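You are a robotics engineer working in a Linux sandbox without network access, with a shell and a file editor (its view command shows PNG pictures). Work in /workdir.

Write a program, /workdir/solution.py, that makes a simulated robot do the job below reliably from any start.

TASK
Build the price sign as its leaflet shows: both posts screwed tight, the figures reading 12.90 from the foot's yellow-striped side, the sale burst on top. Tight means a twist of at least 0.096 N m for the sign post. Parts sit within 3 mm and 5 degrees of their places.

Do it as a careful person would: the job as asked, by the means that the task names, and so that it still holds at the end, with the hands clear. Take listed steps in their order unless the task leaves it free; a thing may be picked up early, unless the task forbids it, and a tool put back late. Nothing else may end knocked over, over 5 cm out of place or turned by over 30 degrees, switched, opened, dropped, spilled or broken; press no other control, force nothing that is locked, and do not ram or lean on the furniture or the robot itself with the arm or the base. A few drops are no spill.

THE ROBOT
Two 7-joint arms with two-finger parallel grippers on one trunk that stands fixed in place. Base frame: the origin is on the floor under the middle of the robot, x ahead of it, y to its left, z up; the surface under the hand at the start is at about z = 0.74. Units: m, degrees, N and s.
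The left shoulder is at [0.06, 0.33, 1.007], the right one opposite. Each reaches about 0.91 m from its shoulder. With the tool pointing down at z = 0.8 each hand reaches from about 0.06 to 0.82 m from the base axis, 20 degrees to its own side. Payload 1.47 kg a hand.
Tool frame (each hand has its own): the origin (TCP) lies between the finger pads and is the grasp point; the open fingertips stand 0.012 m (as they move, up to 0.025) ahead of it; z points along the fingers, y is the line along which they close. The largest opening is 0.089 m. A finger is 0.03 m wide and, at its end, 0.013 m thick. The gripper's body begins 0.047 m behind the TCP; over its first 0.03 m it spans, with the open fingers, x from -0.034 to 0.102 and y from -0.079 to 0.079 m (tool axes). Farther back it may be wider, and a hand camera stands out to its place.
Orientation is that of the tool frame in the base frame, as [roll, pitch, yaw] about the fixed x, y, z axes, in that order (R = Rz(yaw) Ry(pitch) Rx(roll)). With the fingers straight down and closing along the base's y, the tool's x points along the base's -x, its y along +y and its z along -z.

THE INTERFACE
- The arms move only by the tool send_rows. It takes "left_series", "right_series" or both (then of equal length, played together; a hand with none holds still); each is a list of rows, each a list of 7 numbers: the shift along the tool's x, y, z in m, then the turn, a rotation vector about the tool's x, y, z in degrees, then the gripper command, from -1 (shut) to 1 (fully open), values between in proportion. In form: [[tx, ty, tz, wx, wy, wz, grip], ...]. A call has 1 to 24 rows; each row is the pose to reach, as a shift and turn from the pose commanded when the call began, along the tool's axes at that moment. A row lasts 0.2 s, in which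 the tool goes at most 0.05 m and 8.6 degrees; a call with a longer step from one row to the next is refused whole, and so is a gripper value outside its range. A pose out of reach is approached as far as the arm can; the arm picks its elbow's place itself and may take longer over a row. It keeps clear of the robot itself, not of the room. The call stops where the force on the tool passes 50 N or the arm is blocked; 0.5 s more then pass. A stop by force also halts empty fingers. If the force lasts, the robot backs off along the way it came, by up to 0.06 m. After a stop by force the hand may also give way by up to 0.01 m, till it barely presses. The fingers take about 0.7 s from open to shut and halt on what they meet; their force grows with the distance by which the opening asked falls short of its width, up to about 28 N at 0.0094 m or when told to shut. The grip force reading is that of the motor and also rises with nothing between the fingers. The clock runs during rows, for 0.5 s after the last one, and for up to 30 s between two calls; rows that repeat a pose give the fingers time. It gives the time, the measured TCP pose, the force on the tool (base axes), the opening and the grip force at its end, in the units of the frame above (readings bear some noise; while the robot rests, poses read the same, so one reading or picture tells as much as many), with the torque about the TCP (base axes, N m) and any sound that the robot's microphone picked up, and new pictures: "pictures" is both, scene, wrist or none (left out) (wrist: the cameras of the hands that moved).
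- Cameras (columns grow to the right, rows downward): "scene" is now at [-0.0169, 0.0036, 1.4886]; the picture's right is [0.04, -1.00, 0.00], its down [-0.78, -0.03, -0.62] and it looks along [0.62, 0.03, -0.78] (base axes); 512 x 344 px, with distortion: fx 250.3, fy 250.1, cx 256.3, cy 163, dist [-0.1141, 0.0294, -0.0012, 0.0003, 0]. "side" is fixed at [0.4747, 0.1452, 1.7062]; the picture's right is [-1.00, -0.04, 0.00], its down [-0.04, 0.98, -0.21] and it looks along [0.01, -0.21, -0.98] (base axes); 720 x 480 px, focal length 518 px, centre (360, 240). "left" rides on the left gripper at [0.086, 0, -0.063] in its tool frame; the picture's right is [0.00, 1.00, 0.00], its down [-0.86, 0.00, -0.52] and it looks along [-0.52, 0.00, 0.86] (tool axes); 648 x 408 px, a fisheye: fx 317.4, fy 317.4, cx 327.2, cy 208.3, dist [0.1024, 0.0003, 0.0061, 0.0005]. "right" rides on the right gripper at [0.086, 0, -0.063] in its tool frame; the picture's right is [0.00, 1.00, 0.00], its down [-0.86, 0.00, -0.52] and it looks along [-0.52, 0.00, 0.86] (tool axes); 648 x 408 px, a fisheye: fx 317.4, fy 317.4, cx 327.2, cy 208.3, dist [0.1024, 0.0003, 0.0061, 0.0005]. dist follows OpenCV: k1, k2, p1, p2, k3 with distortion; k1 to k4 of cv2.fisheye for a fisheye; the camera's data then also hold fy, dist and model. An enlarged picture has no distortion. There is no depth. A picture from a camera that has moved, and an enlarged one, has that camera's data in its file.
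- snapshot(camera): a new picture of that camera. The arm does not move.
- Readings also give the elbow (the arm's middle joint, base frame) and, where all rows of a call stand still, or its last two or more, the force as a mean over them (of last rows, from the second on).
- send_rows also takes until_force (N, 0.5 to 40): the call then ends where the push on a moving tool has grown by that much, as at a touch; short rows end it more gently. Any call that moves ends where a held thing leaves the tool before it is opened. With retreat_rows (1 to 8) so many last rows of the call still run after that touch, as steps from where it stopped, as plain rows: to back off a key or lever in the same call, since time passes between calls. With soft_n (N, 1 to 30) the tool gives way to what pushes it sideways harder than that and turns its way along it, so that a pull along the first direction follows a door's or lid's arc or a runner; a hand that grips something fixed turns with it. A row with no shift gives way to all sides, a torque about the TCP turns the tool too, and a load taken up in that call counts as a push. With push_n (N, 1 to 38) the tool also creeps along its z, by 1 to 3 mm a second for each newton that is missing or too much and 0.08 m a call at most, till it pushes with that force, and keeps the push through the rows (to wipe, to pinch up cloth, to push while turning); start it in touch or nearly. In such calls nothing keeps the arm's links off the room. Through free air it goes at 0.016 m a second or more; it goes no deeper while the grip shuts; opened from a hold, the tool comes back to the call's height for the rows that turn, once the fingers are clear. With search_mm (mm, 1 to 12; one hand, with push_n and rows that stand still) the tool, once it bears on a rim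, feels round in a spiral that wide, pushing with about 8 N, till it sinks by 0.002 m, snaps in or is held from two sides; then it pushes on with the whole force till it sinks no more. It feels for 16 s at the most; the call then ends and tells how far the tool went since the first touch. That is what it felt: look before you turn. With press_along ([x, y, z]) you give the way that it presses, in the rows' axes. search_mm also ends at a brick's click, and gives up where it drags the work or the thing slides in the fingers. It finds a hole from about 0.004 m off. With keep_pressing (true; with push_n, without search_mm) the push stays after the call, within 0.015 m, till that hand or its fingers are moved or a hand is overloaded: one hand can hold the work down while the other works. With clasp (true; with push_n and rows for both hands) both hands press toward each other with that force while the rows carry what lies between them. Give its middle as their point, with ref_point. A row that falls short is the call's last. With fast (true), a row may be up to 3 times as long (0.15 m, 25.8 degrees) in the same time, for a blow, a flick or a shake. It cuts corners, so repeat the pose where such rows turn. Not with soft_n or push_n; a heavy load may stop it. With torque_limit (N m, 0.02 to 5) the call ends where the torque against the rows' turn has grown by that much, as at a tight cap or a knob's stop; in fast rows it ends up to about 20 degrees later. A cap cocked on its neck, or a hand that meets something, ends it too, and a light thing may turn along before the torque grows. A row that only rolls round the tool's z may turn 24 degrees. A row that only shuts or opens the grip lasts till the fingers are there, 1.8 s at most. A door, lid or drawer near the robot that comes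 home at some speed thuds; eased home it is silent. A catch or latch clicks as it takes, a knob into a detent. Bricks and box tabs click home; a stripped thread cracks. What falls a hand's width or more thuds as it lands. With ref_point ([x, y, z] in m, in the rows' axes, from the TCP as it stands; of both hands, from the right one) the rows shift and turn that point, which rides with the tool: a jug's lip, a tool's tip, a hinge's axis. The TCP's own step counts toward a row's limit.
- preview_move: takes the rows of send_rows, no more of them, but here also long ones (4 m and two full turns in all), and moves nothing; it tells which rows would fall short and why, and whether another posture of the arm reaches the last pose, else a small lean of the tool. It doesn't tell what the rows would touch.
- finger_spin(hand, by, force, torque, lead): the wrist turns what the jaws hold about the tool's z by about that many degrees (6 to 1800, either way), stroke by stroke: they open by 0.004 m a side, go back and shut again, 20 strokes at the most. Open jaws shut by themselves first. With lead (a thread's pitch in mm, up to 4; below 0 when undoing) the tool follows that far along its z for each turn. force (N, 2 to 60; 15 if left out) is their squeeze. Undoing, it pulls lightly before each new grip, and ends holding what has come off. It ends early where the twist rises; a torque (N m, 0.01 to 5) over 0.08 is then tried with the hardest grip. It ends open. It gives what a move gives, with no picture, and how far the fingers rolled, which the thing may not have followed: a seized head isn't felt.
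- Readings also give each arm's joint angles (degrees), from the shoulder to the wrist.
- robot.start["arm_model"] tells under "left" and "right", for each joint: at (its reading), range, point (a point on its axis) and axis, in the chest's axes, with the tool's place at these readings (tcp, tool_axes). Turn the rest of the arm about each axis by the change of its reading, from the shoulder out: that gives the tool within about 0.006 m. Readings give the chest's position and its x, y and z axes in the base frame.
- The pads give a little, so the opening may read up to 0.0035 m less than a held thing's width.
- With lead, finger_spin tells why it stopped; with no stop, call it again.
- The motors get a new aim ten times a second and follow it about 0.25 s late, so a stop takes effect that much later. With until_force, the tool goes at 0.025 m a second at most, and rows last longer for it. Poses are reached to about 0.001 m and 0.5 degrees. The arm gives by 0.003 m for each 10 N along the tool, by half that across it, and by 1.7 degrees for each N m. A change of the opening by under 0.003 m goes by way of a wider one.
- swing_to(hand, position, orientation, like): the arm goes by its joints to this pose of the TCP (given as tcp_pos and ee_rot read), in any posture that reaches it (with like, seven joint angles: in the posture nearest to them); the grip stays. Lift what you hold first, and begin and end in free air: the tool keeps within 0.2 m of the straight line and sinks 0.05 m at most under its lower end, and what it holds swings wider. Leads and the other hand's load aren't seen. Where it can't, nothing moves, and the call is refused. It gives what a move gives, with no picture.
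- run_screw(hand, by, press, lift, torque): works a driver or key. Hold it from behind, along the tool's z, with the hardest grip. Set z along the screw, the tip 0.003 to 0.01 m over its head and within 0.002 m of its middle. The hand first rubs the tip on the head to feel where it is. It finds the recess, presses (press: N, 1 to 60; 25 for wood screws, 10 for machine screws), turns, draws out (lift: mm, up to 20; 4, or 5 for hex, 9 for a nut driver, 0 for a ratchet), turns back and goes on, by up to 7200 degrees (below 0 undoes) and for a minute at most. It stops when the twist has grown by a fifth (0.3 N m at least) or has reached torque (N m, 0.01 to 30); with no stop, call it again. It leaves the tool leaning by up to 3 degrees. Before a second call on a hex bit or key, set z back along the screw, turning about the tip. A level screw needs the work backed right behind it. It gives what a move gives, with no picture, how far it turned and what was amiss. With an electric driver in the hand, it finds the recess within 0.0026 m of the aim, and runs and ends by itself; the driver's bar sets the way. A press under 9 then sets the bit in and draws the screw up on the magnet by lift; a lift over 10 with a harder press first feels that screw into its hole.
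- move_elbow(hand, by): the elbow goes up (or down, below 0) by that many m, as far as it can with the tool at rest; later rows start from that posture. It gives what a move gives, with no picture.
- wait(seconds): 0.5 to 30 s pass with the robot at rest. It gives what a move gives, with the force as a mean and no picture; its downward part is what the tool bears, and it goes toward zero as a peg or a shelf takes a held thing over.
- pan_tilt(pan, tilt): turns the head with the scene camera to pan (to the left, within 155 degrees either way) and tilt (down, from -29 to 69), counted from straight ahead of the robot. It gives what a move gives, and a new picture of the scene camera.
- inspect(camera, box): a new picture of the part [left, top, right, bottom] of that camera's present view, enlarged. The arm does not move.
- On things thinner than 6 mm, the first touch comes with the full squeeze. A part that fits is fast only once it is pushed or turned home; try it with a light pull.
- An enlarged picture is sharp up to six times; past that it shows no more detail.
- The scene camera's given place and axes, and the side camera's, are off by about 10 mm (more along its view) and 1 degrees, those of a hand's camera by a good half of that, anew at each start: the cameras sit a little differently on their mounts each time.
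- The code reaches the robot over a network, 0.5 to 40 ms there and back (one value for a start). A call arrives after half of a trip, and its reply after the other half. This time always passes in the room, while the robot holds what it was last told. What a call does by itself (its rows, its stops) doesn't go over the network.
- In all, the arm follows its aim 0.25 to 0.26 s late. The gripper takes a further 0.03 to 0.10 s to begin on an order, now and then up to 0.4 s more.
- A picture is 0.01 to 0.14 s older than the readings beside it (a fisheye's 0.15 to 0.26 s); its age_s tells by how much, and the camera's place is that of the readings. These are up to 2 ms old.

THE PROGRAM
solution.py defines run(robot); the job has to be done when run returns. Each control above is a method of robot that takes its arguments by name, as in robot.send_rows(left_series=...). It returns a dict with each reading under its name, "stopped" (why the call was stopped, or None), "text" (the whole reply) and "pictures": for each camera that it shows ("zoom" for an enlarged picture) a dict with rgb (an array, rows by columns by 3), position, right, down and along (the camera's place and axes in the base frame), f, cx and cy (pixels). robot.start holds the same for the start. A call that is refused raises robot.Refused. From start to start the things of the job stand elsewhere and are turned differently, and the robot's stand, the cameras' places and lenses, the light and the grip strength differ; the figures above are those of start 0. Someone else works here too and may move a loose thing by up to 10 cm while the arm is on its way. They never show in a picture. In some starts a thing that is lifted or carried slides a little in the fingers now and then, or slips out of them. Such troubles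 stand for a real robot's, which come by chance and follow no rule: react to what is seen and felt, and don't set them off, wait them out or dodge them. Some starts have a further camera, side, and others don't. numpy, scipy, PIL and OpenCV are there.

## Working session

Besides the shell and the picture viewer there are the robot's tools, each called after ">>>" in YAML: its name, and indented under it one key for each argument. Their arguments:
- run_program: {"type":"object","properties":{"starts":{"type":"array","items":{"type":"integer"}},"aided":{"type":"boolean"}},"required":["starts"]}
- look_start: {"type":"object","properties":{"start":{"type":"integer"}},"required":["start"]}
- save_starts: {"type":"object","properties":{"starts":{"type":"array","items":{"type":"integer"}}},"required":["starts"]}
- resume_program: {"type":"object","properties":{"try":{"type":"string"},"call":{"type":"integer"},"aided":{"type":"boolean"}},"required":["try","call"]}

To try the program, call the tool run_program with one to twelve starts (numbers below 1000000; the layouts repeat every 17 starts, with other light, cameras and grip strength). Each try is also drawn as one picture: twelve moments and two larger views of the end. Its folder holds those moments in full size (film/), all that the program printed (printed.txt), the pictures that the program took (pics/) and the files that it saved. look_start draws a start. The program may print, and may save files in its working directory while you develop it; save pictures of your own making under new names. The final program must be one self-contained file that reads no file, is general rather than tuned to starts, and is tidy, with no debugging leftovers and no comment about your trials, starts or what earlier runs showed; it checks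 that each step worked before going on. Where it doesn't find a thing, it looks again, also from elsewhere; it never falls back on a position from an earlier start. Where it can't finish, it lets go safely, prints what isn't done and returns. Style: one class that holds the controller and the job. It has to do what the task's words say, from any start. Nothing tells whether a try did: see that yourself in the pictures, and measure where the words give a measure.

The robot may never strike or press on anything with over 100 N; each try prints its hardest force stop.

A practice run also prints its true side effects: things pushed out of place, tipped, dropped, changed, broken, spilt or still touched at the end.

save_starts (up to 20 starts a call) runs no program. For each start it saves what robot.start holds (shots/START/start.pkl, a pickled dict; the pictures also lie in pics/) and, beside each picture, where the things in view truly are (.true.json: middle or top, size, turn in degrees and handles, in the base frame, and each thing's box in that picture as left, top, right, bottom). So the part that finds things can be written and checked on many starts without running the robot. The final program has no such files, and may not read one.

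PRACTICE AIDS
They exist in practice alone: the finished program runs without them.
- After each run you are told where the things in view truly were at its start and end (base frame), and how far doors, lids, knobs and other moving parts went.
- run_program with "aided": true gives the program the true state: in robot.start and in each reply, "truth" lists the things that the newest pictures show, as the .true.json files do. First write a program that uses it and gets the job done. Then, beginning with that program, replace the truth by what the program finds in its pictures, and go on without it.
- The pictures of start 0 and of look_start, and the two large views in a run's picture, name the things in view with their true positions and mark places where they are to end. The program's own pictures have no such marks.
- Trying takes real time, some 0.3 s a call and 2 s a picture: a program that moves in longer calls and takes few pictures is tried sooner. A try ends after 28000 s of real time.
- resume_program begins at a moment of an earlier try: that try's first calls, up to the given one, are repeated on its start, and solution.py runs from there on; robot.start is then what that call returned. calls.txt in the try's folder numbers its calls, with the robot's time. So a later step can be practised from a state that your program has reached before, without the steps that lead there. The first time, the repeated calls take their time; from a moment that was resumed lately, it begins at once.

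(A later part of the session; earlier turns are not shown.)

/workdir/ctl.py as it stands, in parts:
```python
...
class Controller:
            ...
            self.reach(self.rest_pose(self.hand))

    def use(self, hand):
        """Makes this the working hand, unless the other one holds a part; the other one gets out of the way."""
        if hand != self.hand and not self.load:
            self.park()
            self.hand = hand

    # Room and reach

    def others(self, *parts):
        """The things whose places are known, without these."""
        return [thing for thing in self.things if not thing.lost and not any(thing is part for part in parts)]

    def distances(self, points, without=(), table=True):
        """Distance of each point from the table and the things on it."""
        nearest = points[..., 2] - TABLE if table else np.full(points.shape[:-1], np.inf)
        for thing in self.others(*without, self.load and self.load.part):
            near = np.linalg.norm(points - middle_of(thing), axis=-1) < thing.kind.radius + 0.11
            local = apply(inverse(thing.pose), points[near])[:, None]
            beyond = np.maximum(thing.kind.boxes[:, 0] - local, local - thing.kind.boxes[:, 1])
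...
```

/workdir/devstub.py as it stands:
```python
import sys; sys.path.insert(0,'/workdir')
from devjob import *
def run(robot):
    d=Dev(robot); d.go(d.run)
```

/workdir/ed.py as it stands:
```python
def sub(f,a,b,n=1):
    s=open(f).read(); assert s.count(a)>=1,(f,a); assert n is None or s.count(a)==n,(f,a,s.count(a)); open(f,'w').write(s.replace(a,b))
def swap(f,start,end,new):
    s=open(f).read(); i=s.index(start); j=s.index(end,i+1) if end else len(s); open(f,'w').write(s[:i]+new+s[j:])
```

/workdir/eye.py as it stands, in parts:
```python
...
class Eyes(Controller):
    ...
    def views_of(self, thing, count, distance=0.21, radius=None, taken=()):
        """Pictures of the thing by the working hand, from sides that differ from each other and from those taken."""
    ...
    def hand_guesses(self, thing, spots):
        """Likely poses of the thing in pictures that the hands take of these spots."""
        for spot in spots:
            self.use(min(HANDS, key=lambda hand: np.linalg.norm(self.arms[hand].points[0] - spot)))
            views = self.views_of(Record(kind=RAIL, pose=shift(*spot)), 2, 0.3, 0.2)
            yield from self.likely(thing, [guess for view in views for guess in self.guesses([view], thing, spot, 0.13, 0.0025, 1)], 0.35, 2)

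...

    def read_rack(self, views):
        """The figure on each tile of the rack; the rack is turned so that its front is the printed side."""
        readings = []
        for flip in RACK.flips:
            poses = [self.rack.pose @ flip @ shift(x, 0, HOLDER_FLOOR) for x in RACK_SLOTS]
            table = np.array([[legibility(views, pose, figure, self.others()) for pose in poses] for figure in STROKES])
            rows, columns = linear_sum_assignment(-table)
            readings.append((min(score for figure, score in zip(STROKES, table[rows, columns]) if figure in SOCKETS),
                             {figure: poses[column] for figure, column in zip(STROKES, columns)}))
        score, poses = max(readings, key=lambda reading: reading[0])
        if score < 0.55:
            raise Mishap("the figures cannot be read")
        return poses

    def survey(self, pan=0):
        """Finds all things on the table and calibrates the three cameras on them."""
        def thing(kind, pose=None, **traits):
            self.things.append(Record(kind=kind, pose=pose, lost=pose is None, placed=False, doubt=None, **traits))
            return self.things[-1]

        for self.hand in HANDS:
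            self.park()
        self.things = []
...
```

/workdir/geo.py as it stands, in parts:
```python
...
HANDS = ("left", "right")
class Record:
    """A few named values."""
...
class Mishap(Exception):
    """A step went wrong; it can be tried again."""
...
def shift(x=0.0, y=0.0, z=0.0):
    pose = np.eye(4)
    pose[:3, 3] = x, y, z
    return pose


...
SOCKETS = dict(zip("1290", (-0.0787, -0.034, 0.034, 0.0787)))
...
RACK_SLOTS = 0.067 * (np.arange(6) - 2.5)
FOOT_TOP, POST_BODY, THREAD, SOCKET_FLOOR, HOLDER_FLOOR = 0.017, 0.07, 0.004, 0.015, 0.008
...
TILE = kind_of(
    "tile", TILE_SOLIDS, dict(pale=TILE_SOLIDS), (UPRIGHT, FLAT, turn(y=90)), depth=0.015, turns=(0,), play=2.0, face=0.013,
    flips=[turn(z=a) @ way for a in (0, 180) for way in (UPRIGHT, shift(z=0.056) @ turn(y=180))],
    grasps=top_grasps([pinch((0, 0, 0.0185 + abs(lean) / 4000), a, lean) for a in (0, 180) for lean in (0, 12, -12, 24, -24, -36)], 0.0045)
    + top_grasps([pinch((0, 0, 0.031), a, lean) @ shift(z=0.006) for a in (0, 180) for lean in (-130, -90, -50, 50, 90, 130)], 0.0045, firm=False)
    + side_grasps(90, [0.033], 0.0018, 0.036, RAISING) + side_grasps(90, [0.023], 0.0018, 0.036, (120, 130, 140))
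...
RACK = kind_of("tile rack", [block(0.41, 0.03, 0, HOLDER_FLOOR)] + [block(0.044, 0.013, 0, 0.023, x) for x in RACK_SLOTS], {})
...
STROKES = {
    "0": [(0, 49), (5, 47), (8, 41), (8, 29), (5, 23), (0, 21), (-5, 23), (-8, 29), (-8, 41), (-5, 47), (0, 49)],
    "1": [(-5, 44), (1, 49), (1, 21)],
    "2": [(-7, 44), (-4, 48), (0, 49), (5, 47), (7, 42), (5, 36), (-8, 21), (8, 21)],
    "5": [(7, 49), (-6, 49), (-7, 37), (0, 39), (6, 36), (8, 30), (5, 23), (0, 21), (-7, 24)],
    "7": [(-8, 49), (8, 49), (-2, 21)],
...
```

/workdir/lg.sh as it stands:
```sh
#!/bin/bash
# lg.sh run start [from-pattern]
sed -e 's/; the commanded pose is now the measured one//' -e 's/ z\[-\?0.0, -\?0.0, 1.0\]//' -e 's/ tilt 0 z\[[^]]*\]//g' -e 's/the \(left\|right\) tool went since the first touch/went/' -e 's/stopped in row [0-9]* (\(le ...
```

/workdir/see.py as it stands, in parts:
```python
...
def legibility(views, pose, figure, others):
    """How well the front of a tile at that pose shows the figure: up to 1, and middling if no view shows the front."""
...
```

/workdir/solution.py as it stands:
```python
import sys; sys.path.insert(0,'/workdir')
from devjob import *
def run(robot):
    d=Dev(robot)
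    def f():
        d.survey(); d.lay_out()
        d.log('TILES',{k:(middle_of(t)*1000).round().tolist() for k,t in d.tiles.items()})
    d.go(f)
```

View /workdir/my/a.png

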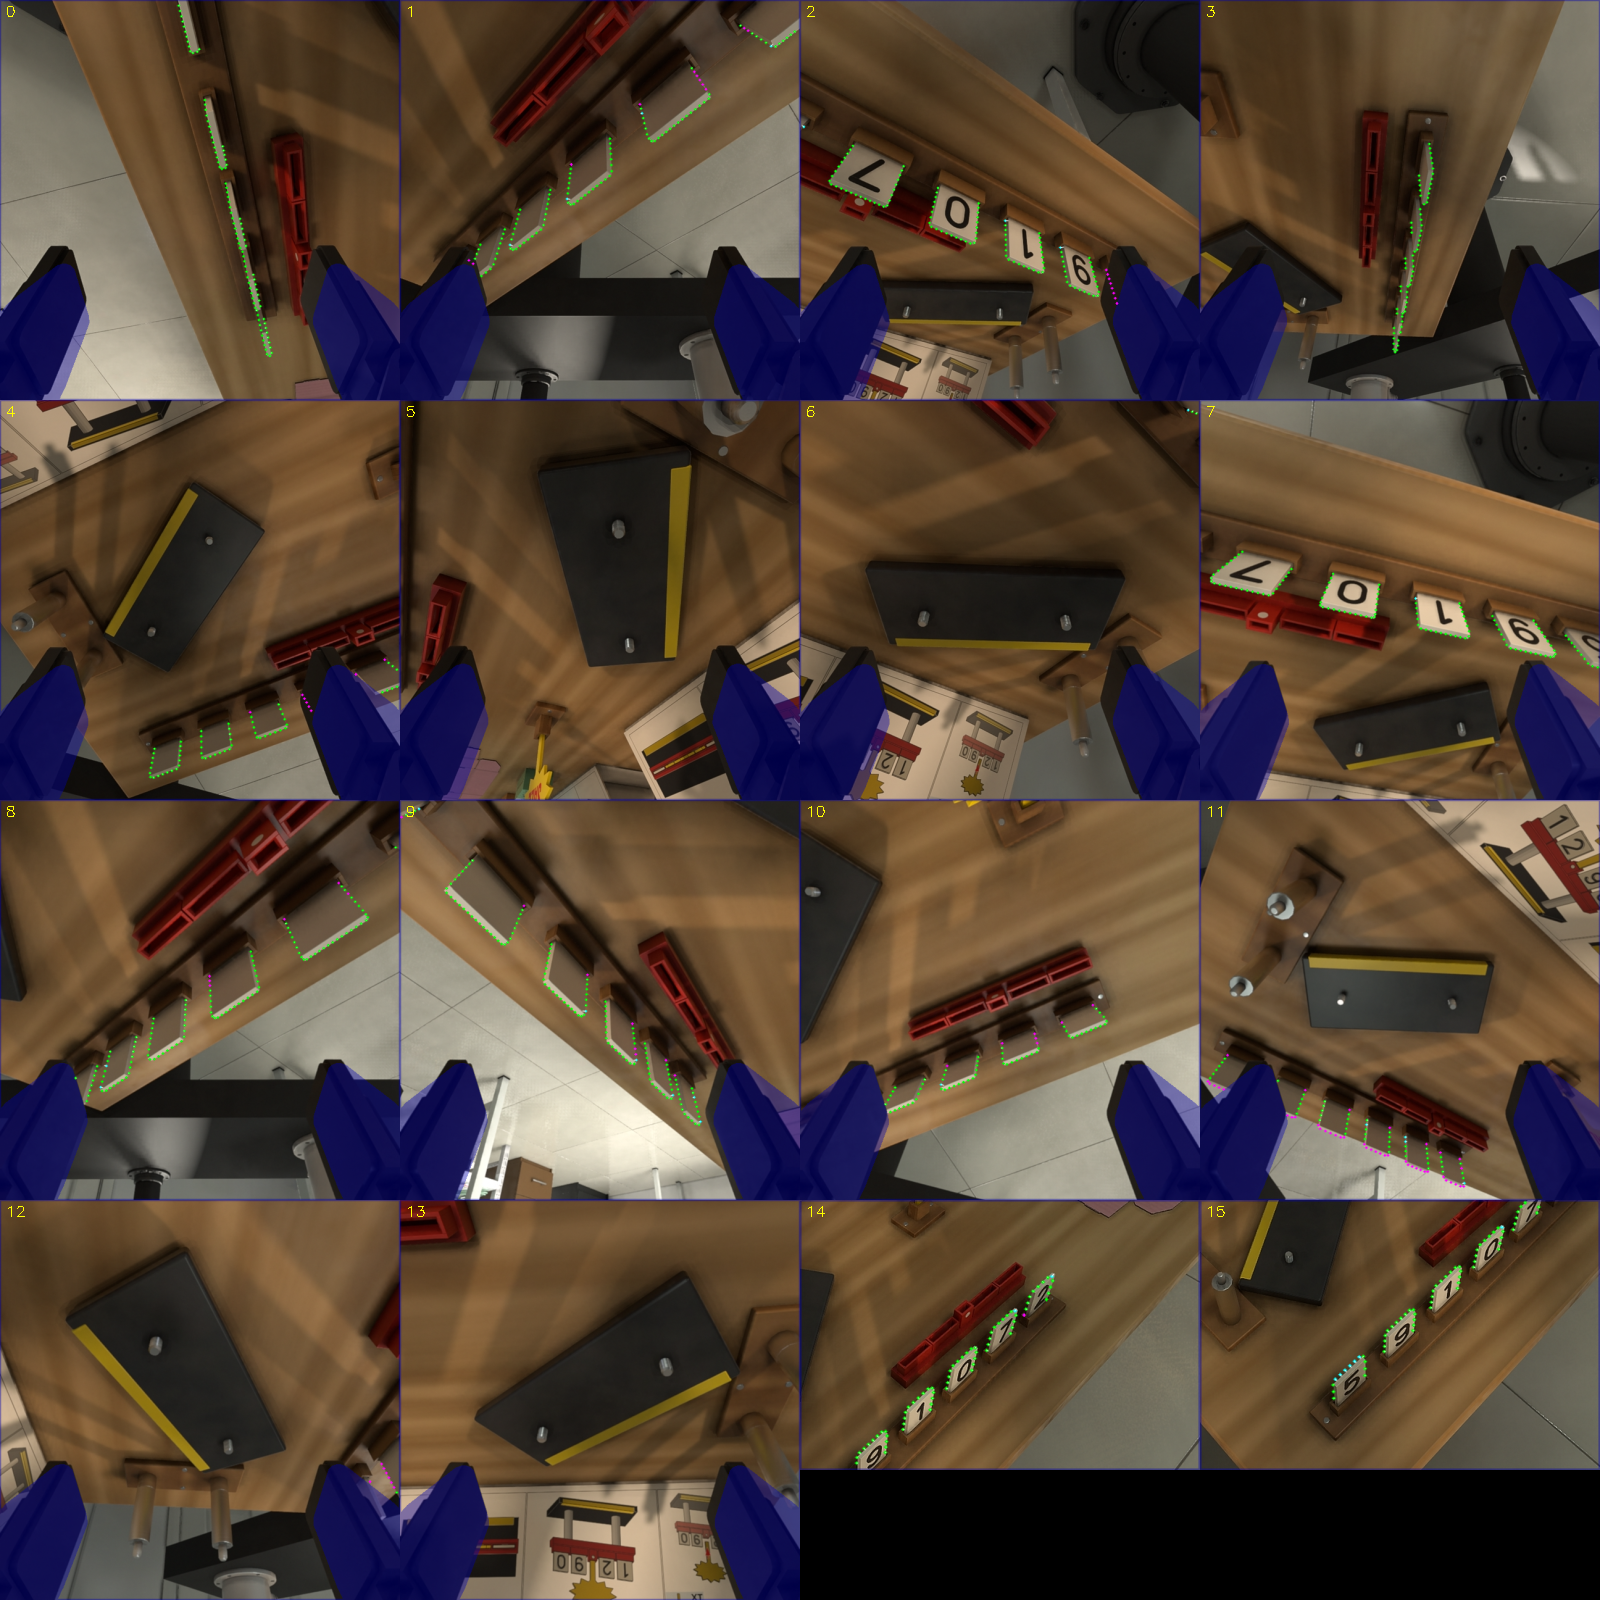

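```bash
cd /workdir && python - <<'E'
from ed import *
swap('eye.py','    def read_rack(self, views):','    def survey(','''    def read_rack(self, views):
        """The pose of each figure's tile in the rack; a tile that the views don't show well gets a closer look."""
        def scores(poses):
            return np.array([[legibility(views, pose, figure, self.others()) for pose in poses] for figure in STROKES])

        sides = [[self.rack.pose @ flip @ shift(x, 0, HOLDER_FLOOR) for x in RACK_SLOTS] for flip in RACK.flips]
        poses = max(sides, key=lambda poses: scores(poses).max(0).sum())
        for pose, score in zip(poses, scores(poses).max(0)):
            if score < 0.7:
                self.use(self.nearer_hand(pose[:3, 3]))
                views = views + self.views_of(Record(kind=TILE, pose=pose), 1)
        table = scores(poses)
        rows, columns = linear_sum_assignment(-table)
        if min(score for figure, score in zip(STROKES, table[rows, columns]) if figure in SOCKETS) < 0.55:
            raise Mishap("the figures cannot be read")
        return {figure: poses[column] for figure, column in zip(STROKES, columns)}

''')
sub('eye.py','self.use(min(HANDS, key=lambda hand: np.linalg.norm(self.arms[hand].points[0] - spot)))','self.use(self.nearer_hand(spot))')
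sub('ctl.py','''    # Room and reach
''','''    # Room and reach

    def nearer_hand(self, point):
        return min(HANDS, key=lambda hand: np.linalg.norm(self.arms[hand].points[0] - point))
''')
E
cp devstub.py solution.py; python -c "import job"
```

```text
(no output)
```

>>> run_program:
  starts: [1003,52,53,54,55,56,57,58,59,60,61,64]
  aided: true

```text
start 1003: the program ran to its end; ended at 792 s after 520 calls; force stops 0; side effects: none; picture: runs/027_start1003/film.png
truly, at the start (base frame, m): sign foot middle [0.521, 0.07, 0.754], turned 167.0 degrees; figure rail middle [0.541, -0.136, 0.759], turned -46.0 degrees; figure one tile middle [0.412, -0.078, 0.776], turned -45.0 degrees; figure two tile middle [0.554, -0.22, 0.776], turned -45.0 degrees; figure nine tile middle [0.365, -0.03, 0.776], turned -45.0 degrees; figure zero tile middle [0.46, -0.125, 0.776], turned -45.0 degrees; sale burst middle [0.714, -0.099, 0.812], turned -45.0 degrees; sign post middle [0.401, 0.139, 0.789], turned -45.0 degrees; sign post middle [0.457, 0.196, 0.789], turned -45.0 degrees; figure seven tile middle [0.507, -0.172, 0.776], turned -45.0 degrees; figure five tile middle [0.318, 0.017, 0.776], turned -45.0 degrees; price sign leaflet middle [0.727, 0.207, 0.873], turned -47.0 degrees
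truly, at the end (base frame, m): sign foot middle [0.521, 0.07, 0.754], turned 168.0 degrees; figure rail middle [0.52, 0.071, 0.847], turned -12.0 degrees; figure one tile middle [0.596, 0.055, 0.87], turned 168.0 degrees; figure two tile middle [0.554, 0.065, 0.87], turned 168.0 degrees; figure nine tile middle [0.487, 0.078, 0.87], turned 168.0 degrees; figure zero tile middle [0.444, 0.087, 0.87], turned 168.0 degrees; sale burst middle [0.52, 0.071, 0.907], turned -12.0 degrees; sign post middle [0.462, 0.083, 0.799], turned 117.0 degrees; sign post middle [0.579, 0.057, 0.799], turned 118.0 degrees; figure seven tile middle [0.506, -0.174, 0.776], turned -45.0 degrees
truly, parts that move: pink tray left inner wall turns from 90 (shut) to 0 (open) degrees: 0 at the start, 0 to 0 on the way, 0 at the end; pink tray left wall top turns from 90 (shut) to 0 (open) degrees: 0 at the start, 0 to 0 on the way, 0 at the end; pink tray left front ear turns from 90 (shut) to 0 (open) degrees: 0 at the start, 0 to 0 on the way, 0 at the end; pink tray left outer wall turns from 90 (shut) to 0 (open) degrees: 0 at the start, 0 to 0 on the way, 0 at the end; pink tray left back ear turns from 90 (shut) to 0 (open) degrees: 0 at the start, 0 to 0 on the way, 0 at the end
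The sign is built.

start 52: the program ran to its end; ended at 1054 s after 704 calls; force stops 0; side effects: none; picture: runs/027_start52/film.png
truly, at the start (base frame, m): sign foot middle [0.718, 0.163, 0.754], turned -55.0 degrees; figure rail middle [0.605, 0.07, 0.759], turned 151.0 degrees; figure one tile middle [0.554, -0.007, 0.776], turned -45.0 degrees; figure two tile middle [0.696, -0.149, 0.776], turned -45.0 degrees; figure nine tile middle [0.506, 0.04, 0.776], turned -45.0 degrees; figure zero tile middle [0.601, -0.054, 0.776], turned -45.0 degrees; sale burst middle [0.855, -0.029, 0.812], turned -45.0 degrees; sign post middle [0.542, 0.21, 0.789], turned -45.0 degrees; sign post middle [0.599, 0.267, 0.789], turned -45.0 degrees; figure five tile middle [0.459, 0.088, 0.776], turned -45.0 degrees; figure seven tile middle [0.648, -0.102, 0.776], turned -45.0 degrees
truly, at the end (base frame, m): sign foot middle [0.652, 0.112, 0.754], turned -7.0 degrees; figure rail middle [0.652, 0.112, 0.847], turned 173.0 degrees; figure one tile middle [0.574, 0.122, 0.87], turned -7.0 degrees; figure two tile middle [0.618, 0.116, 0.87], turned -7.0 degrees; figure nine tile middle [0.685, 0.106, 0.87], turned -7.0 degrees; figure zero tile middle [0.729, 0.101, 0.87], turned -7.0 degrees; sale burst middle [0.651, 0.111, 0.907], turned -7.0 degrees; sign post middle [0.712, 0.104, 0.799], turned -3.0 degrees; sign post middle [0.593, 0.12, 0.799], turned -61.0 degrees
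truly, parts that move: pink tray left inner wall turns from 90 (shut) to 0 (open) degrees: 0 at the start, 0 to 0 on the way, 0 at the end; pink tray left wall top turns from 90 (shut) to 0 (open) degrees: 0 at the start, 0 to 0 on the way, 0 at the end; pink tray left front ear turns from 90 (shut) to 0 (open) degrees: 0 at the start, 0 to 0 on the way, 0 at the end; pink tray left outer wall turns from 90 (shut) to 0 (open) degrees: 0 at the start, 0 to 0 on the way, 0 at the end; pink tray left back ear turns from 90 (shut) to 0 (open) degrees: 0 at the start, 0 to 0 on the way, 0 at the end
The sign is built.

start 53: the program ran to its end; ended at 768 s after 504 calls; force stops 0; side effects: none; picture: runs/027_start53/film.png
truly, at the start (base frame, m): sign foot middle [0.615, 0.15, 0.754], turned -38.0 degrees; figure rail middle [0.471, 0.038, 0.759], turned -49.0 degrees; figure one tile middle [0.412, -0.007, 0.776], turned -45.0 degrees; figure two tile middle [0.554, -0.149, 0.776], turned -45.0 degrees; figure nine tile middle [0.365, 0.04, 0.776], turned -45.0 degrees; figure zero tile middle [0.46, -0.054, 0.776], turned -45.0 degrees; sale burst middle [0.714, -0.029, 0.812], turned -45.0 degrees; sign post middle [0.401, 0.21, 0.789], turned -45.0 degrees; sign post middle [0.458, 0.267, 0.789], turned -45.0 degrees; figure seven tile middle [0.507, -0.102, 0.776], turned -45.0 degrees; figure five tile middle [0.318, 0.088, 0.776], turned -45.0 degrees; price sign leaflet middle [0.765, 0.26, 0.873], turned -43.0 degrees
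truly, at the end (base frame, m): sign foot middle [0.614, 0.15, 0.754], turned -38.0 degrees; figure rail middle [0.615, 0.15, 0.847], turned -37.0 degrees; figure one tile middle [0.553, 0.197, 0.87], turned -37.0 degrees; figure two tile middle [0.588, 0.171, 0.87], turned -37.0 degrees; figure nine tile middle [0.642, 0.129, 0.87], turned -37.0 degrees; figure zero tile middle [0.676, 0.101, 0.87], turned -37.0 degrees; sale burst middle [0.614, 0.149, 0.907], turned -37.0 degrees; sign post middle [0.662, 0.113, 0.799], turned 121.0 degrees; sign post middle [0.567, 0.187, 0.799], turned -90.0 degrees; figure five tile middle [0.318, 0.088, 0.776], turned -45.0 degrees
truly, parts that move: pink tray left inner wall turns from 90 (shut) to 0 (open) degrees: 0 at the start, 0 to 0 on the way, 0 at the end; pink tray left wall top turns from 90 (shut) to 0 (open) degrees: 0 at the start, 0 to 0 on the way, 0 at the end; pink tray left front ear turns from 90 (shut) to 0 (open) degrees: 0 at the start, 0 to 0 on the way, 0 at the end; pink tray left outer wall turns from 90 (shut) to 0 (open) degrees: 0 at the start, 0 to 0 on the way, 0 at the end; pink tray left back ear turns from 90 (shut) to 0 (open) degrees: 0 at the start, 0 to 0 on the way, 0 at the end
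The sign is built.

start 54: the program ran to its end; ended at 793 s after 516 calls; force stops 0; side effects: none; picture: runs/027_start54/film.png
truly, at the start (base frame, m): sign foot middle [0.606, 0.095, 0.754], turned -64.0 degrees; figure rail middle [0.635, -0.127, 0.759], turned 125.0 degrees; figure one tile middle [0.448, -0.042, 0.776], turned -45.0 degrees; figure two tile middle [0.59, -0.184, 0.776], turned -45.0 degrees; figure nine tile middle [0.4, 0.005, 0.776], turned -45.0 degrees; figure zero tile middle [0.495, -0.09, 0.776], turned -45.0 degrees; sale burst middle [0.749, -0.064, 0.812], turned -45.0 degrees; sign post middle [0.436, 0.175, 0.789], turned -45.0 degrees; sign post middle [0.493, 0.231, 0.789], turned -45.0 degrees; figure five tile middle [0.353, 0.052, 0.776], turned -45.0 degrees; price sign leaflet middle [0.761, 0.265, 0.873], turned -45.0 degrees; figure seven tile middle [0.542, -0.137, 0.776], turned -45.0 degrees
truly, at the end (base frame, m): sign foot middle [0.606, 0.095, 0.754], turned -64.0 degrees; figure rail middle [0.605, 0.095, 0.847], turned -64.0 degrees; figure one tile middle [0.571, 0.165, 0.87], turned -64.0 degrees; figure two tile middle [0.591, 0.126, 0.87], turned -64.0 degrees; figure nine tile middle [0.619, 0.064, 0.87], turned -64.0 degrees; figure zero tile middle [0.639, 0.025, 0.87], turned -64.0 degrees; sale burst middle [0.607, 0.096, 0.907], turned -64.0 degrees; sign post middle [0.632, 0.041, 0.799], turned -118.0 degrees; sign post middle [0.58, 0.149, 0.799], turned -119.0 degrees; figure five tile middle [0.353, 0.052, 0.776], turned -45.0 degrees
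truly, parts that move: pink tray left inner wall turns from 90 (shut) to 0 (open) degrees: 0 at the start, 0 to 0 on the way, 0 at the end; pink tray left wall top turns from 90 (shut) to 0 (open) degrees: 0 at the start, 0 to 0 on the way, 0 at the end; pink tray left front ear turns from 90 (shut) to 0 (open) degrees: 0 at the start, 0 to 0 on the way, 0 at the end; pink tray left outer wall turns from 90 (shut) to 0 (open) degrees: 0 at the start, 0 to 0 on the way, 0 at the end; pink tray left back ear turns from 90 (shut) to 0 (open) degrees: 0 at the start, 0 to 0 on the way, 0 at the end
The sign is built.

start 55: the program ran to its end; ended at 965 s after 604 calls; force stops 0; side effects: none; picture: runs/027_start55/film.png
truly, at the start (base frame, m): sign foot middle [0.709, 0.167, 0.754], turned -37.0 degrees; figure rail middle [0.699, -0.025, 0.759], turned -67.0 degrees; figure one tile middle [0.554, -0.007, 0.776], turned -45.0 degrees; figure two tile middle [0.696, -0.149, 0.776], turned -45.0 degrees; figure nine tile middle [0.506, 0.04, 0.776], turned -45.0 degrees; figure zero tile middle [0.601, -0.054, 0.776], turned -45.0 degrees; sale burst middle [0.855, -0.029, 0.812], turned -45.0 degrees; sign post middle [0.542, 0.21, 0.789], turned -45.0 degrees; sign post middle [0.599, 0.267, 0.789], turned -45.0 degrees; figure five tile middle [0.459, 0.088, 0.776], turned -45.0 degrees; figure seven tile middle [0.648, -0.102, 0.776], turned -45.0 degrees
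truly, at the end (base frame, m): sign foot middle [0.655, 0.101, 0.754], turned 8.0 degrees; figure rail middle [0.655, 0.1, 0.847], turned 8.0 degrees; figure one tile middle [0.579, 0.087, 0.87], turned 8.0 degrees; figure two tile middle [0.622, 0.094, 0.87], turned 8.0 degrees; figure nine tile middle [0.689, 0.105, 0.87], turned 8.0 degrees; figure zero tile middle [0.733, 0.111, 0.87], turned 9.0 degrees; sale burst middle [0.655, 0.101, 0.907], turned 8.0 degrees; sign post middle [0.714, 0.109, 0.799], turned -14.0 degrees; sign post middle [0.596, 0.092, 0.799], turned 105.0 degrees
truly, parts that move: pink tray left inner wall turns from 90 (shut) to 0 (open) degrees: 0 at the start, 0 to 0 on the way, 0 at the end; pink tray left wall top turns from 90 (shut) to 0 (open) degrees: 0 at the start, 0 to 0 on the way, 0 at the end; pink tray left front ear turns from 90 (shut) to 0 (open) degrees: 0 at the start, 0 to 0 on the way, 0 at the end; pink tray left outer wall turns from 90 (shut) to 0 (open) degrees: 0 at the start, 0 to 0 on the way, 0 at the end; pink tray left back ear turns from 90 (shut) to 0 (open) degrees: 0 at the start, 0 to 0 on the way, 0 at the end
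The sign is built.

start 56: the program ran to its end; ended at 802 s after 507 calls; force stops 0; side effects: none; picture: runs/027_start56/film.png
truly, at the start (base frame, m): sign foot middle [0.633, 0.057, 0.754], turned 105.0 degrees; figure rail middle [0.537, -0.015, 0.759], turned 136.0 degrees; figure one tile middle [0.483, -0.078, 0.776], turned -45.0 degrees; figure two tile middle [0.625, -0.22, 0.776], turned -45.0 degrees; figure nine tile middle [0.436, -0.03, 0.776], turned -45.0 degrees; figure zero tile middle [0.53, -0.125, 0.776], turned -45.0 degrees; sale burst middle [0.784, -0.099, 0.812], turned -45.0 degrees; sign post middle [0.472, 0.139, 0.789], turned -45.0 degrees; sign post middle [0.528, 0.196, 0.789], turned -45.0 degrees; figure seven tile middle [0.578, -0.172, 0.776], turned -45.0 degrees; figure five tile middle [0.388, 0.017, 0.776], turned -45.0 degrees
truly, at the end (base frame, m): sign foot middle [0.633, 0.057, 0.754], turned 106.0 degrees; figure rail middle [0.633, 0.057, 0.847], turned -74.0 degrees; figure one tile middle [0.654, -0.018, 0.87], turned 106.0 degrees; figure two tile middle [0.643, 0.025, 0.87], turned 106.0 degrees; figure nine tile middle [0.624, 0.09, 0.87], turned 106.0 degrees; figure zero tile middle [0.612, 0.132, 0.87], turned 106.0 degrees; sale burst middle [0.632, 0.057, 0.907], turned -74.0 degrees; sign post middle [0.617, 0.115, 0.799], turned -157.0 degrees; sign post middle [0.649, -0.001, 0.799], turned -101.0 degrees
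truly, parts that move: pink tray left inner wall turns from 90 (shut) to 0 (open) degrees: 0 at the start, 0 to 0 on the way, 0 at the end; pink tray left wall top turns from 90 (shut) to 0 (open) degrees: 0 at the start, 0 to 0 on the way, 0 at the end; pink tray left front ear turns from 90 (shut) to 0 (open) degrees: 0 at the start, 0 to 0 on the way, 0 at the end; pink tray left outer wall turns from 90 (shut) to 0 (open) degrees: 0 at the start, 0 to 0 on the way, 0 at the end; pink tray left back ear turns from 90 (shut) to 0 (open) degrees: 0 at the start, 0 to 0 on the way, 0 at the end
The sign is built.

start 57: the program ran to its end; ended at 784 s after 496 calls; force stops 0; side effects: none; picture: runs/027_start57/film.png
truly, at the start (base frame, m): sign foot middle [0.641, 0.114, 0.754], turned 104.0 degrees; figure rail middle [0.393, 0.205, 0.759], turned 51.0 degrees; figure one tile middle [0.518, 0.028, 0.776], turned -45.0 degrees; figure two tile middle [0.661, -0.114, 0.776], turned -45.0 degrees; figure nine tile middle [0.471, 0.076, 0.776], turned -45.0 degrees; figure zero tile middle [0.566, -0.019, 0.776], turned -45.0 degrees; sale burst middle [0.82, 0.007, 0.812], turned -45.0 degrees; sign post middle [0.507, 0.245, 0.789], turned -45.0 degrees; sign post middle [0.564, 0.302, 0.789], turned -45.0 degrees; figure five tile middle [0.424, 0.123, 0.776], turned -45.0 degrees; figure seven tile middle [0.613, -0.066, 0.776], turned -45.0 degrees
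truly, at the end (base frame, m): sign foot middle [0.64, 0.114, 0.754], turned 104.0 degrees; figure rail middle [0.64, 0.114, 0.847], turned 104.0 degrees; figure one tile middle [0.66, 0.038, 0.87], turned 104.0 degrees; figure two tile middle [0.648, 0.081, 0.87], turned 104.0 degrees; figure nine tile middle [0.632, 0.147, 0.87], turned 104.0 degrees; figure zero tile middle [0.621, 0.19, 0.87], turned 104.0 degrees; sale burst middle [0.64, 0.114, 0.907], turned -76.0 degrees; sign post middle [0.626, 0.172, 0.799], turned -160.0 degrees; sign post middle [0.655, 0.056, 0.799], turned -70.0 degrees; figure five tile middle [0.424, 0.123, 0.776], turned -45.0 degrees
truly, parts that move: pink tray left inner wall turns from 90 (shut) to 0 (open) degrees: 0 at the start, 0 to 0 on the way, 0 at the end; pink tray left wall top turns from 90 (shut) to 0 (open) degrees: 0 at the start, 0 to 0 on the way, 0 at the end; pink tray left front ear turns from 90 (shut) to 0 (open) degrees: 0 at the start, 0 to 0 on the way, 0 at the end; pink tray left outer wall turns from 90 (shut) to 0 (open) degrees: 0 at the start, 0 to 0 on the way, 0 at the end; pink tray left back ear turns from 90 (shut) to 0 (open) degrees: 0 at the start, 0 to 0 on the way, 0 at the end
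The sign is built.

start 58: the program ran to its end; ended at 743 s after 472 calls; force stops 0; side effects: none; picture: runs/027_start58/film.png
truly, at the start (base frame, m): sign foot middle [0.676, 0.051, 0.754], turned -60.0 degrees; figure rail middle [0.551, -0.017, 0.759], turned -57.0 degrees; figure one tile middle [0.483, -0.078, 0.776], turned -45.0 degrees; figure two tile middle [0.625, -0.22, 0.776], turned -45.0 degrees; figure nine tile middle [0.436, -0.03, 0.776], turned -45.0 degrees; figure zero tile middle [0.53, -0.125, 0.776], turned -45.0 degrees; sale burst middle [0.784, -0.099, 0.812], turned -45.0 degrees; sign post middle [0.472, 0.139, 0.789], turned -45.0 degrees; sign post middle [0.528, 0.196, 0.789], turned -45.0 degrees; figure seven tile middle [0.578, -0.172, 0.776], turned -45.0 degrees; figure five tile middle [0.388, 0.017, 0.776], turned -45.0 degrees
truly, at the end (base frame, m): sign foot middle [0.621, 0.064, 0.754], turned -39.0 degrees; figure rail middle [0.621, 0.064, 0.847], turned -39.0 degrees; figure one tile middle [0.56, 0.112, 0.87], turned -38.0 degrees; figure two tile middle [0.594, 0.085, 0.87], turned -39.0 degrees; figure nine tile middle [0.647, 0.042, 0.87], turned -39.0 degrees; figure zero tile middle [0.681, 0.014, 0.87], turned -39.0 degrees; sale burst middle [0.784, -0.099, 0.812], turned -45.0 degrees; sign post middle [0.574, 0.101, 0.799], turned -66.0 degrees; sign post middle [0.667, 0.026, 0.799], turned 81.0 degrees
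truly, parts that move: pink tray left inner wall turns from 90 (shut) to 0 (open) degrees: 0 at the start, 0 to 0 on the way, 0 at the end; pink tray left wall top turns from 90 (shut) to 0 (open) degrees: 0 at the start, 0 to 0 on the way, 0 at the end; pink tray left outer wall turns from 90 (shut) to 0 (open) degrees: 0 at the start, 0 to 0 on the way, 0 at the end; pink tray left front ear turns from 90 (shut) to 0 (open) degrees: 0 at the start, 0 to 0 on the way, 0 at the end; pink tray left back ear turns from 90 (shut) to 0 (open) degrees: 0 at the start, 0 to 0 on the way, 0 at the end
Not done, because the burst cannot be brought to its place. Still to be fitted: burst.

start 59: the program ran to its end; ended at 884 s after 559 calls; force stops 0; side effects: none; picture: runs/027_start59/film.png
truly, at the start (base frame, m): sign foot middle [0.654, 0.106, 0.754], turned -41.0 degrees; figure rail middle [0.767, -0.195, 0.759], turned -134.0 degrees; figure one tile middle [0.518, -0.042, 0.776], turned -45.0 degrees; figure two tile middle [0.661, -0.184, 0.776], turned -45.0 degrees; figure nine tile middle [0.471, 0.005, 0.776], turned -45.0 degrees; figure zero tile middle [0.566, -0.09, 0.776], turned -45.0 degrees; sale burst middle [0.82, -0.064, 0.812], turned -45.0 degrees; sign post middle [0.507, 0.175, 0.789], turned -45.0 degrees; sign post middle [0.564, 0.231, 0.789], turned -45.0 degrees; figure seven tile middle [0.613, -0.137, 0.776], turned -45.0 degrees; figure five tile middle [0.424, 0.052, 0.776], turned -45.0 degrees
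truly, at the end (base frame, m): sign foot middle [0.654, 0.106, 0.754], turned -40.0 degrees; figure rail middle [0.653, 0.106, 0.847], turned 140.0 degrees; figure one tile middle [0.593, 0.156, 0.87], turned -40.0 degrees; figure two tile middle [0.627, 0.128, 0.87], turned -41.0 degrees; figure nine tile middle [0.679, 0.083, 0.87], turned -40.0 degrees; figure zero tile middle [0.712, 0.055, 0.87], turned -40.0 degrees; sale burst middle [0.653, 0.106, 0.907], turned -40.0 degrees; sign post middle [0.699, 0.067, 0.799], turned 117.0 degrees; sign post middle [0.608, 0.145, 0.799], turned -93.0 degrees
truly, parts that move: pink tray left inner wall turns from 90 (shut) to 0 (open) degrees: 0 at the start, 0 to 0 on the way, 0 at the end; pink tray left wall top turns from 90 (shut) to 0 (open) degrees: 0 at the start, 0 to 0 on the way, 0 at the end; pink tray left front ear turns from 90 (shut) to 0 (open) degrees: 0 at the start, 0 to 0 on the way, 0 at the end; pink tray left outer wall turns from 90 (shut) to 0 (open) degrees: 0 at the start, 0 to 0 on the way, 0 at the end; pink tray left back ear turns from 90 (shut) to 0 (open) degrees: 0 at the start, 0 to 0 on the way, 0 at the end; pink tray front wall turns from 90 (shut) to 0 (open) degrees: 0 at the start, 0 to 0 on the way, 0 at the end
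The sign is built.

start 60: the program ran to its end; ended at 810 s after 533 calls; force stops 0; side effects: none; picture: runs/027_start60/film.png
truly, at the start (base frame, m): sign foot middle [0.52, 0.064, 0.754], turned 54.0 degrees; figure rail middle [0.708, -0.154, 0.759], turned -41.0 degrees; figure one tile middle [0.483, -0.078, 0.776], turned -45.0 degrees; figure two tile middle [0.625, -0.22, 0.776], turned -45.0 degrees; figure nine tile middle [0.436, -0.03, 0.776], turned -45.0 degrees; figure zero tile middle [0.53, -0.125, 0.776], turned -45.0 degrees; sale burst middle [0.784, -0.099, 0.812], turned -45.0 degrees; sign post middle [0.472, 0.139, 0.789], turned -45.0 degrees; sign post middle [0.528, 0.196, 0.789], turned -45.0 degrees; figure five tile middle [0.388, 0.017, 0.776], turned -45.0 degrees; price sign leaflet middle [0.753, 0.186, 0.873], turned -52.0 degrees
truly, at the end (base frame, m): sign foot middle [0.52, 0.064, 0.754], turned 54.0 degrees; figure rail middle [0.52, 0.064, 0.847], turned 54.0 degrees; figure one tile middle [0.474, 0.001, 0.87], turned 54.0 degrees; figure two tile middle [0.501, 0.037, 0.87], turned 54.0 degrees; figure nine tile middle [0.541, 0.092, 0.87], turned 54.0 degrees; figure zero tile middle [0.566, 0.127, 0.87], turned 54.0 degrees; sale burst middle [0.522, 0.064, 0.907], turned 54.0 degrees; sign post middle [0.555, 0.112, 0.799], turned 2.0 degrees; sign post middle [0.485, 0.015, 0.799], turned 151.0 degrees
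truly, parts that move: pink tray left inner wall turns from 90 (shut) to 0 (open) degrees: 0 at the start, 0 to 0 on the way, 0 at the end; pink tray left wall top turns from 90 (shut) to 0 (open) degrees: 0 at the start, 0 to 0 on the way, 0 at the end; pink tray left front ear turns from 90 (shut) to 0 (open) degrees: 0 at the start, 0 to 0 on the way, 0 at the end; pink tray left outer wall turns from 90 (shut) to 0 (open) degrees: 0 at the start, 0 to 0 on the way, 0 at the end; pink tray left back ear turns from 90 (shut) to 0 (open) degrees: 0 at the start, 0 to 0 on the way, 0 at the end
The sign is built.

start 61: the program ran to its end; ended at 853 s after 534 calls; force stops 0; side effects: none; picture: runs/027_start61/film.png
truly, at the start (base frame, m): sign foot middle [0.646, 0.058, 0.754], turned -39.0 degrees; figure rail middle [0.615, -0.12, 0.759], turned -65.0 degrees; figure one tile middle [0.448, -0.113, 0.776], turned -45.0 degrees; figure two tile middle [0.59, -0.255, 0.776], turned -45.0 degrees; figure nine tile middle [0.4, -0.066, 0.776], turned -45.0 degrees; figure zero tile middle [0.495, -0.16, 0.776], turned -45.0 degrees; sale burst middle [0.749, -0.135, 0.812], turned -45.0 degrees; sign post middle [0.436, 0.104, 0.789], turned -45.0 degrees; sign post middle [0.493, 0.161, 0.789], turned -45.0 degrees; figure seven tile middle [0.542, -0.208, 0.776], turned -45.0 degrees; figure five tile middle [0.353, -0.018, 0.776], turned -45.0 degrees; price sign leaflet middle [0.778, 0.17, 0.873], turned -45.0 degrees
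truly, at the end (base frame, m): sign foot middle [0.612, 0.057, 0.754], turned -26.0 degrees; figure rail middle [0.612, 0.057, 0.847], turned -26.0 degrees; figure one tile middle [0.542, 0.091, 0.87], turned -26.0 degrees; figure two tile middle [0.582, 0.072, 0.87], turned -26.0 degrees; figure nine tile middle [0.642, 0.042, 0.87], turned -26.0 degrees; figure zero tile middle [0.681, 0.022, 0.87], turned -26.0 degrees; sale burst middle [0.611, 0.056, 0.907], turned -26.0 degrees; sign post middle [0.666, 0.031, 0.799], turned -79.0 degrees; sign post middle [0.558, 0.084, 0.799], turned -78.0 degrees; figure seven tile middle [0.542, -0.208, 0.776], turned -45.0 degrees
truly, parts that move: pink tray left inner wall turns from 90 (shut) to 0 (open) degrees: 0 at the start, 0 to 0 on the way, 0 at the end; pink tray left wall top turns from 90 (shut) to 0 (open) degrees: 0 at the start, 0 to 0 on the way, 0 at the end; pink tray left front ear turns from 90 (shut) to 0 (open) degrees: 0 at the start, 0 to 0 on the way, 0 at the end; pink tray left outer wall turns from 90 (shut) to 0 (open) degrees: 0 at the start, 0 to 0 on the way, 0 at the end; pink tray left back ear turns from 90 (shut) to 0 (open) degrees: 0 at the start, 0 to 0 on the way, 0 at the end
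The sign is built.

start 64: the program ran to its end; ended at 1071 s after 720 calls; force stops 44, the hardest at 95 N; side effects: none; picture: runs/027_start64/film.png
truly, at the start (base frame, m): sign foot middle [0.575, 0.06, 0.754], turned -50.0 degrees; figure rail middle [0.586, -0.132, 0.759], turned 144.0 degrees; figure one tile middle [0.412, -0.078, 0.776], turned -45.0 degrees; figure two tile middle [0.554, -0.22, 0.776], turned -45.0 degrees; figure nine tile middle [0.365, -0.03, 0.776], turned -45.0 degrees; figure zero tile middle [0.46, -0.125, 0.776], turned -45.0 degrees; sale burst middle [0.714, -0.099, 0.812], turned -45.0 degrees; sign post middle [0.401, 0.139, 0.789], turned -45.0 degrees; sign post middle [0.457, 0.196, 0.789], turned -45.0 degrees; figure five tile middle [0.318, 0.017, 0.776], turned -45.0 degrees; figure seven tile middle [0.507, -0.172, 0.776], turned -45.0 degrees; price sign leaflet middle [0.709, 0.204, 0.873], turned -36.0 degrees
truly, at the end (base frame, m): sign foot middle [0.547, 0.044, 0.754], turned -30.0 degrees; figure rail middle [0.543, -0.003, 0.767], turned -22.0 degrees; figure one tile middle [0.46, 0.004, 0.758], turned -24.0 degrees; figure two tile middle [0.5, -0.017, 0.755], turned -25.0 degrees; figure nine tile middle [0.578, -0.073, 0.742], turned -2.0 degrees; figure zero tile middle [0.631, -0.122, 0.742], turned -164.0 degrees; sale burst middle [0.519, -0.064, 0.754], turned -21.0 degrees; sign post middle [0.599, 0.014, 0.799], turned -82.0 degrees; sign post middle [0.495, 0.074, 0.799], turned 68.0 degrees; figure seven tile middle [0.507, -0.172, 0.776], turned -45.0 degrees
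truly, parts that move: pink tray left inner wall turns from 90 (shut) to 0 (open) degrees: 0 at the start, 0 to 0 on the way, 0 at the end; pink tray left wall top turns from 90 (shut) to 0 (open) degrees: 0 at the start, 0 to 0 on the way, 0 at the end; pink tray left front ear turns from 90 (shut) to 0 (open) degrees: 0 at the start, 0 to 0 on the way, 0 at the end; pink tray left outer wall turns from 90 (shut) to 0 (open) degrees: 0 at the start, 0 to 0 on the way, 0 at the end; pink tray left back ear turns from 90 (shut) to 0 (open) degrees: 0 at the start, 0 to 0 on the way, 0 at the end; pink tray front wall turns from 90 (shut) to 0 (open) degrees: 0 at the start, 0 to 0 on the way, 0 at the end
Not done, because the foot cannot be found. Still to be fitted: everything.
```

```bash
cd /workdir; ./lg.sh 27 64 200 | grep -v "conf.*None" | awk '/TAKE tile0/{p=1} p' | head -48
```

```text
604 c376 [33] TAKE tile0 left cost 0.0 final firm lean 0
626 c396 [33] gauge 35 tile0 True share 0.48 [-0. 0. 0.] [0. 0. 0.] | err [ 0.7 -0.1 0.8] -0.4
634 c401 [33] touch 26.0 above aim
634 c401 [33] lower tile0 True off [ 0.2 -0. 1. ]
650 c412 [34] exam 36 tile0 l True 2 share 0.96 [624.4 0.4 842. ] yaw -49.4 z[0.0, 0.04, 1.0] | err [-0.2 0.8 -0. ] 0.6 tilt 2 z[0.842, 0.898]
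650 c412 [34] PLACED tile0
667 c420 [34] exam 37 burst r True 2 share 0.98 [ 712.1 -101.2 748. ] yaw 135.0 z[-0.0, 0.04, 1.0] | err [-0.2 0.4 0.4] 0.0 tilt 2 z[0.748, 0.877]
667 c420 [34] TAKE burst right cost 0.3 final firm lean 15
690 c440 [35] gauge 40 burst True share 0.93 [0.1 0. 0.1] [ 0. 0. -0.] | err [-0.1 0.7 -0.5] -0.4
702 c448 [35] touch 25.1 above aim
702 c448 [35] lower burst True off [ 0.6 -0.7 0.1]
717 c459 [35] exam 41 burst r True 2 share 0.95 [572.9 59.9 842. ] yaw 130.6 | err [-0.1 0.2 -0.5] -0.4
717 c459 [35] PLACED burst
725 c462 [36] ! send_rows [': the force on the tool passed its limit at 67 N (the readings are from after the stop); the commanded pose is now the me']
726 c462 [36] UNREACHED right [516.8 11.7 848.5] yaw -140.0 z[-0.45, 0.0, -0.89] [ 62.3 9.9 -23.7 127.4 12.2 11. 166.9] [ 59.2 18. -20. 127.4 31.9 10.1 151.4]
745 c475 [37] exam 42 foot r False 3 share 0.03 [572.6 58.6 740. ] yaw -49.4 | err [ 5.6 28.9 0.5] -19.4 <<<<<
752 c497 [41] likely foot []
779 c510 [43] exam 43 foot r False 3 share 0.03 [572.6 58.6 740. ] yaw -49.4 | err [ 5.6 28.9 0.5] -19.4 <<<<<
792 c518 [43] likely foot []
804 c525 [44] likely foot []
816 c533 [44] likely foot []
824 c539 [45] likely foot []
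826 c542 [45] ! swing_to ['the left wrist leant on something, up to 26 N', 'stopped (left hand): the arm was blocked (hand on something outside)']
831 c542 [45] UNREACHED left [645.9 386.9 901.2] yaw 80.0 z[-0.45, 0.0, -0.89] [ 4. 13.6 -21.1 82.8 26.1 97.2 44.4] [ -0.8 36.8 -20. 79.2 35.7 82. 51.3]
831 c543 [45] ! swing_to ['the left wrist leant on something, up to 45 N', 'stopped (left hand): the arm was blocked (hand on something outside)']
832 c543 [45] UNREACHED left [697.6 374.4 986.2] yaw 60.0 z[-0.21, 0.0, -0.98] [ 3.6 17.9 -20.8 77.8 25.5 97.7 44.6] [ 0.8 47.9 -20. 44.5 23.4 97.5 47.5]
832 c544 [45] ! swing_to ['the left wrist leant on something, up to 38 N', 'hardest press of base, trunk or arm so far: 37 N', 'stopped (left hand): the arm was blocked (hand on something outside)']
834 c544 [45] UNREACHED left [656.2 445.4 938.3] yaw 80.0 z[-0.45, 0.0, -0.89] [ 4.9 15.2 -20.6 81.4 24.9 96. 45.8] [ -8.4 42.4 -20. 63.8 35. 92.7 51. ]
834 c545 [45] ! swing_to ['hardest press of base, trunk or arm so far: 37 N']
835 c546 [45] ! send_rows ['hardest press of base, trunk or arm so far: 37 N']
835 c546 [45] UNREACHED left [ 644.3 378.1 1084.6] yaw 80.0 z[0.02, 0.0, -1.0] [ 11.5 21.1 -20. 74.3 7.5 84.3 75.4] [ 9.4 24.9 -20. 66. 7.2 90. 71.2]
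835 c547 [45] ! swing_to ['hardest press of base, trunk or arm so far: 37 N']
836 c548 [45] ! send_rows ['hardest press of base, trunk or arm so far: 37 N']
837 c550 [45] ! send_rows ['hardest press of base, trunk or arm so far: 37 N']
839 c551 [45] ! swing_to ['hardest press of base, trunk or arm so far: 37 N']
843 c552 [45] ! send_rows ['hardest press of base, trunk or arm so far: 37 N']
844 c553 [45] ! send_rows ['hardest press of base, trunk or arm so far: 37 N']
845 c554 [45] likely foot []
845 c555 [45] ! swing_to ['hardest press of base, trunk or arm so far: 37 N']
847 c556 [45] ! send_rows ['hardest press of base, trunk or arm so far: 37 N']
848 c558 [45] ! swing_to ['hardest press of base, trunk or arm so far: 37 N']
853 c559 [45] ! send_rows ['hardest press of base, trunk or arm so far: 37 N']
854 c560 [45] ! send_rows ['hardest press of base, trunk or arm so far: 37 N']
855 c561 [46] likely foot []
855 c562 [46] ! send_rows ['hardest press of base, trunk or arm so far: 37 N']
857 c563 [46] ! swing_to ['hardest press of base, trunk or arm so far: 37 N']
859 c564 [46] ! send_rows ['hardest press of base, trunk or arm so far: 37 N']
859 c566 [46] ! swing_to ['hardest press of base, trunk or arm so far: 37 N']
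```

```bash
cd /workdir && ./lg.sh 27 58 170 | grep  "PULL\|exam.*foot\|burst\|UNRE\|REFU\|MISH" | tail -12
```

```text
6 c6 [1] spot burst in its stand [ 778.8 -100.8 740. ] yaw 135.0 
73 c70 [7] spot burst in its stand [ 784.4 -100.8 740. ] yaw 135.0 
106 c107 [9] exam 4 burst in its stand l True 2 share 0.96 [ 782.2 -101.7 740. ] yaw 135.0 z[-0.0, 0.04, 1.0] 
124 c115 [27] PULL inf 0.7246185106751767 ('left', array([-75., 0., 0.]), np.False_, np.float64(3.3))
164 c140 [29] exam 7 foot l True 3 share 0.98 [620.6 62.8 740. ] yaw -39.2 | err [-0.2 -0.4 0.5] -0.2
427 c237 [34] MISHAP the rail is not where it was
442 c249 [34] exam 16 foot l True 2 share 0.98 [620.5 63.2 740. ] yaw -39.0 | err [ 0.1 -0.9 0.5] 0.0
736 c467 [44] exam 42 burst r True 2 share 0.96 [ 782.8 -101.2 748. ] yaw 135.0 z[-0.0, 0.04, 1.0] | err [-0.7 -0.1 0.4] -0.0 tilt 2 z[0.748, 0.877]
743 c472 [44] END ['burst']
```

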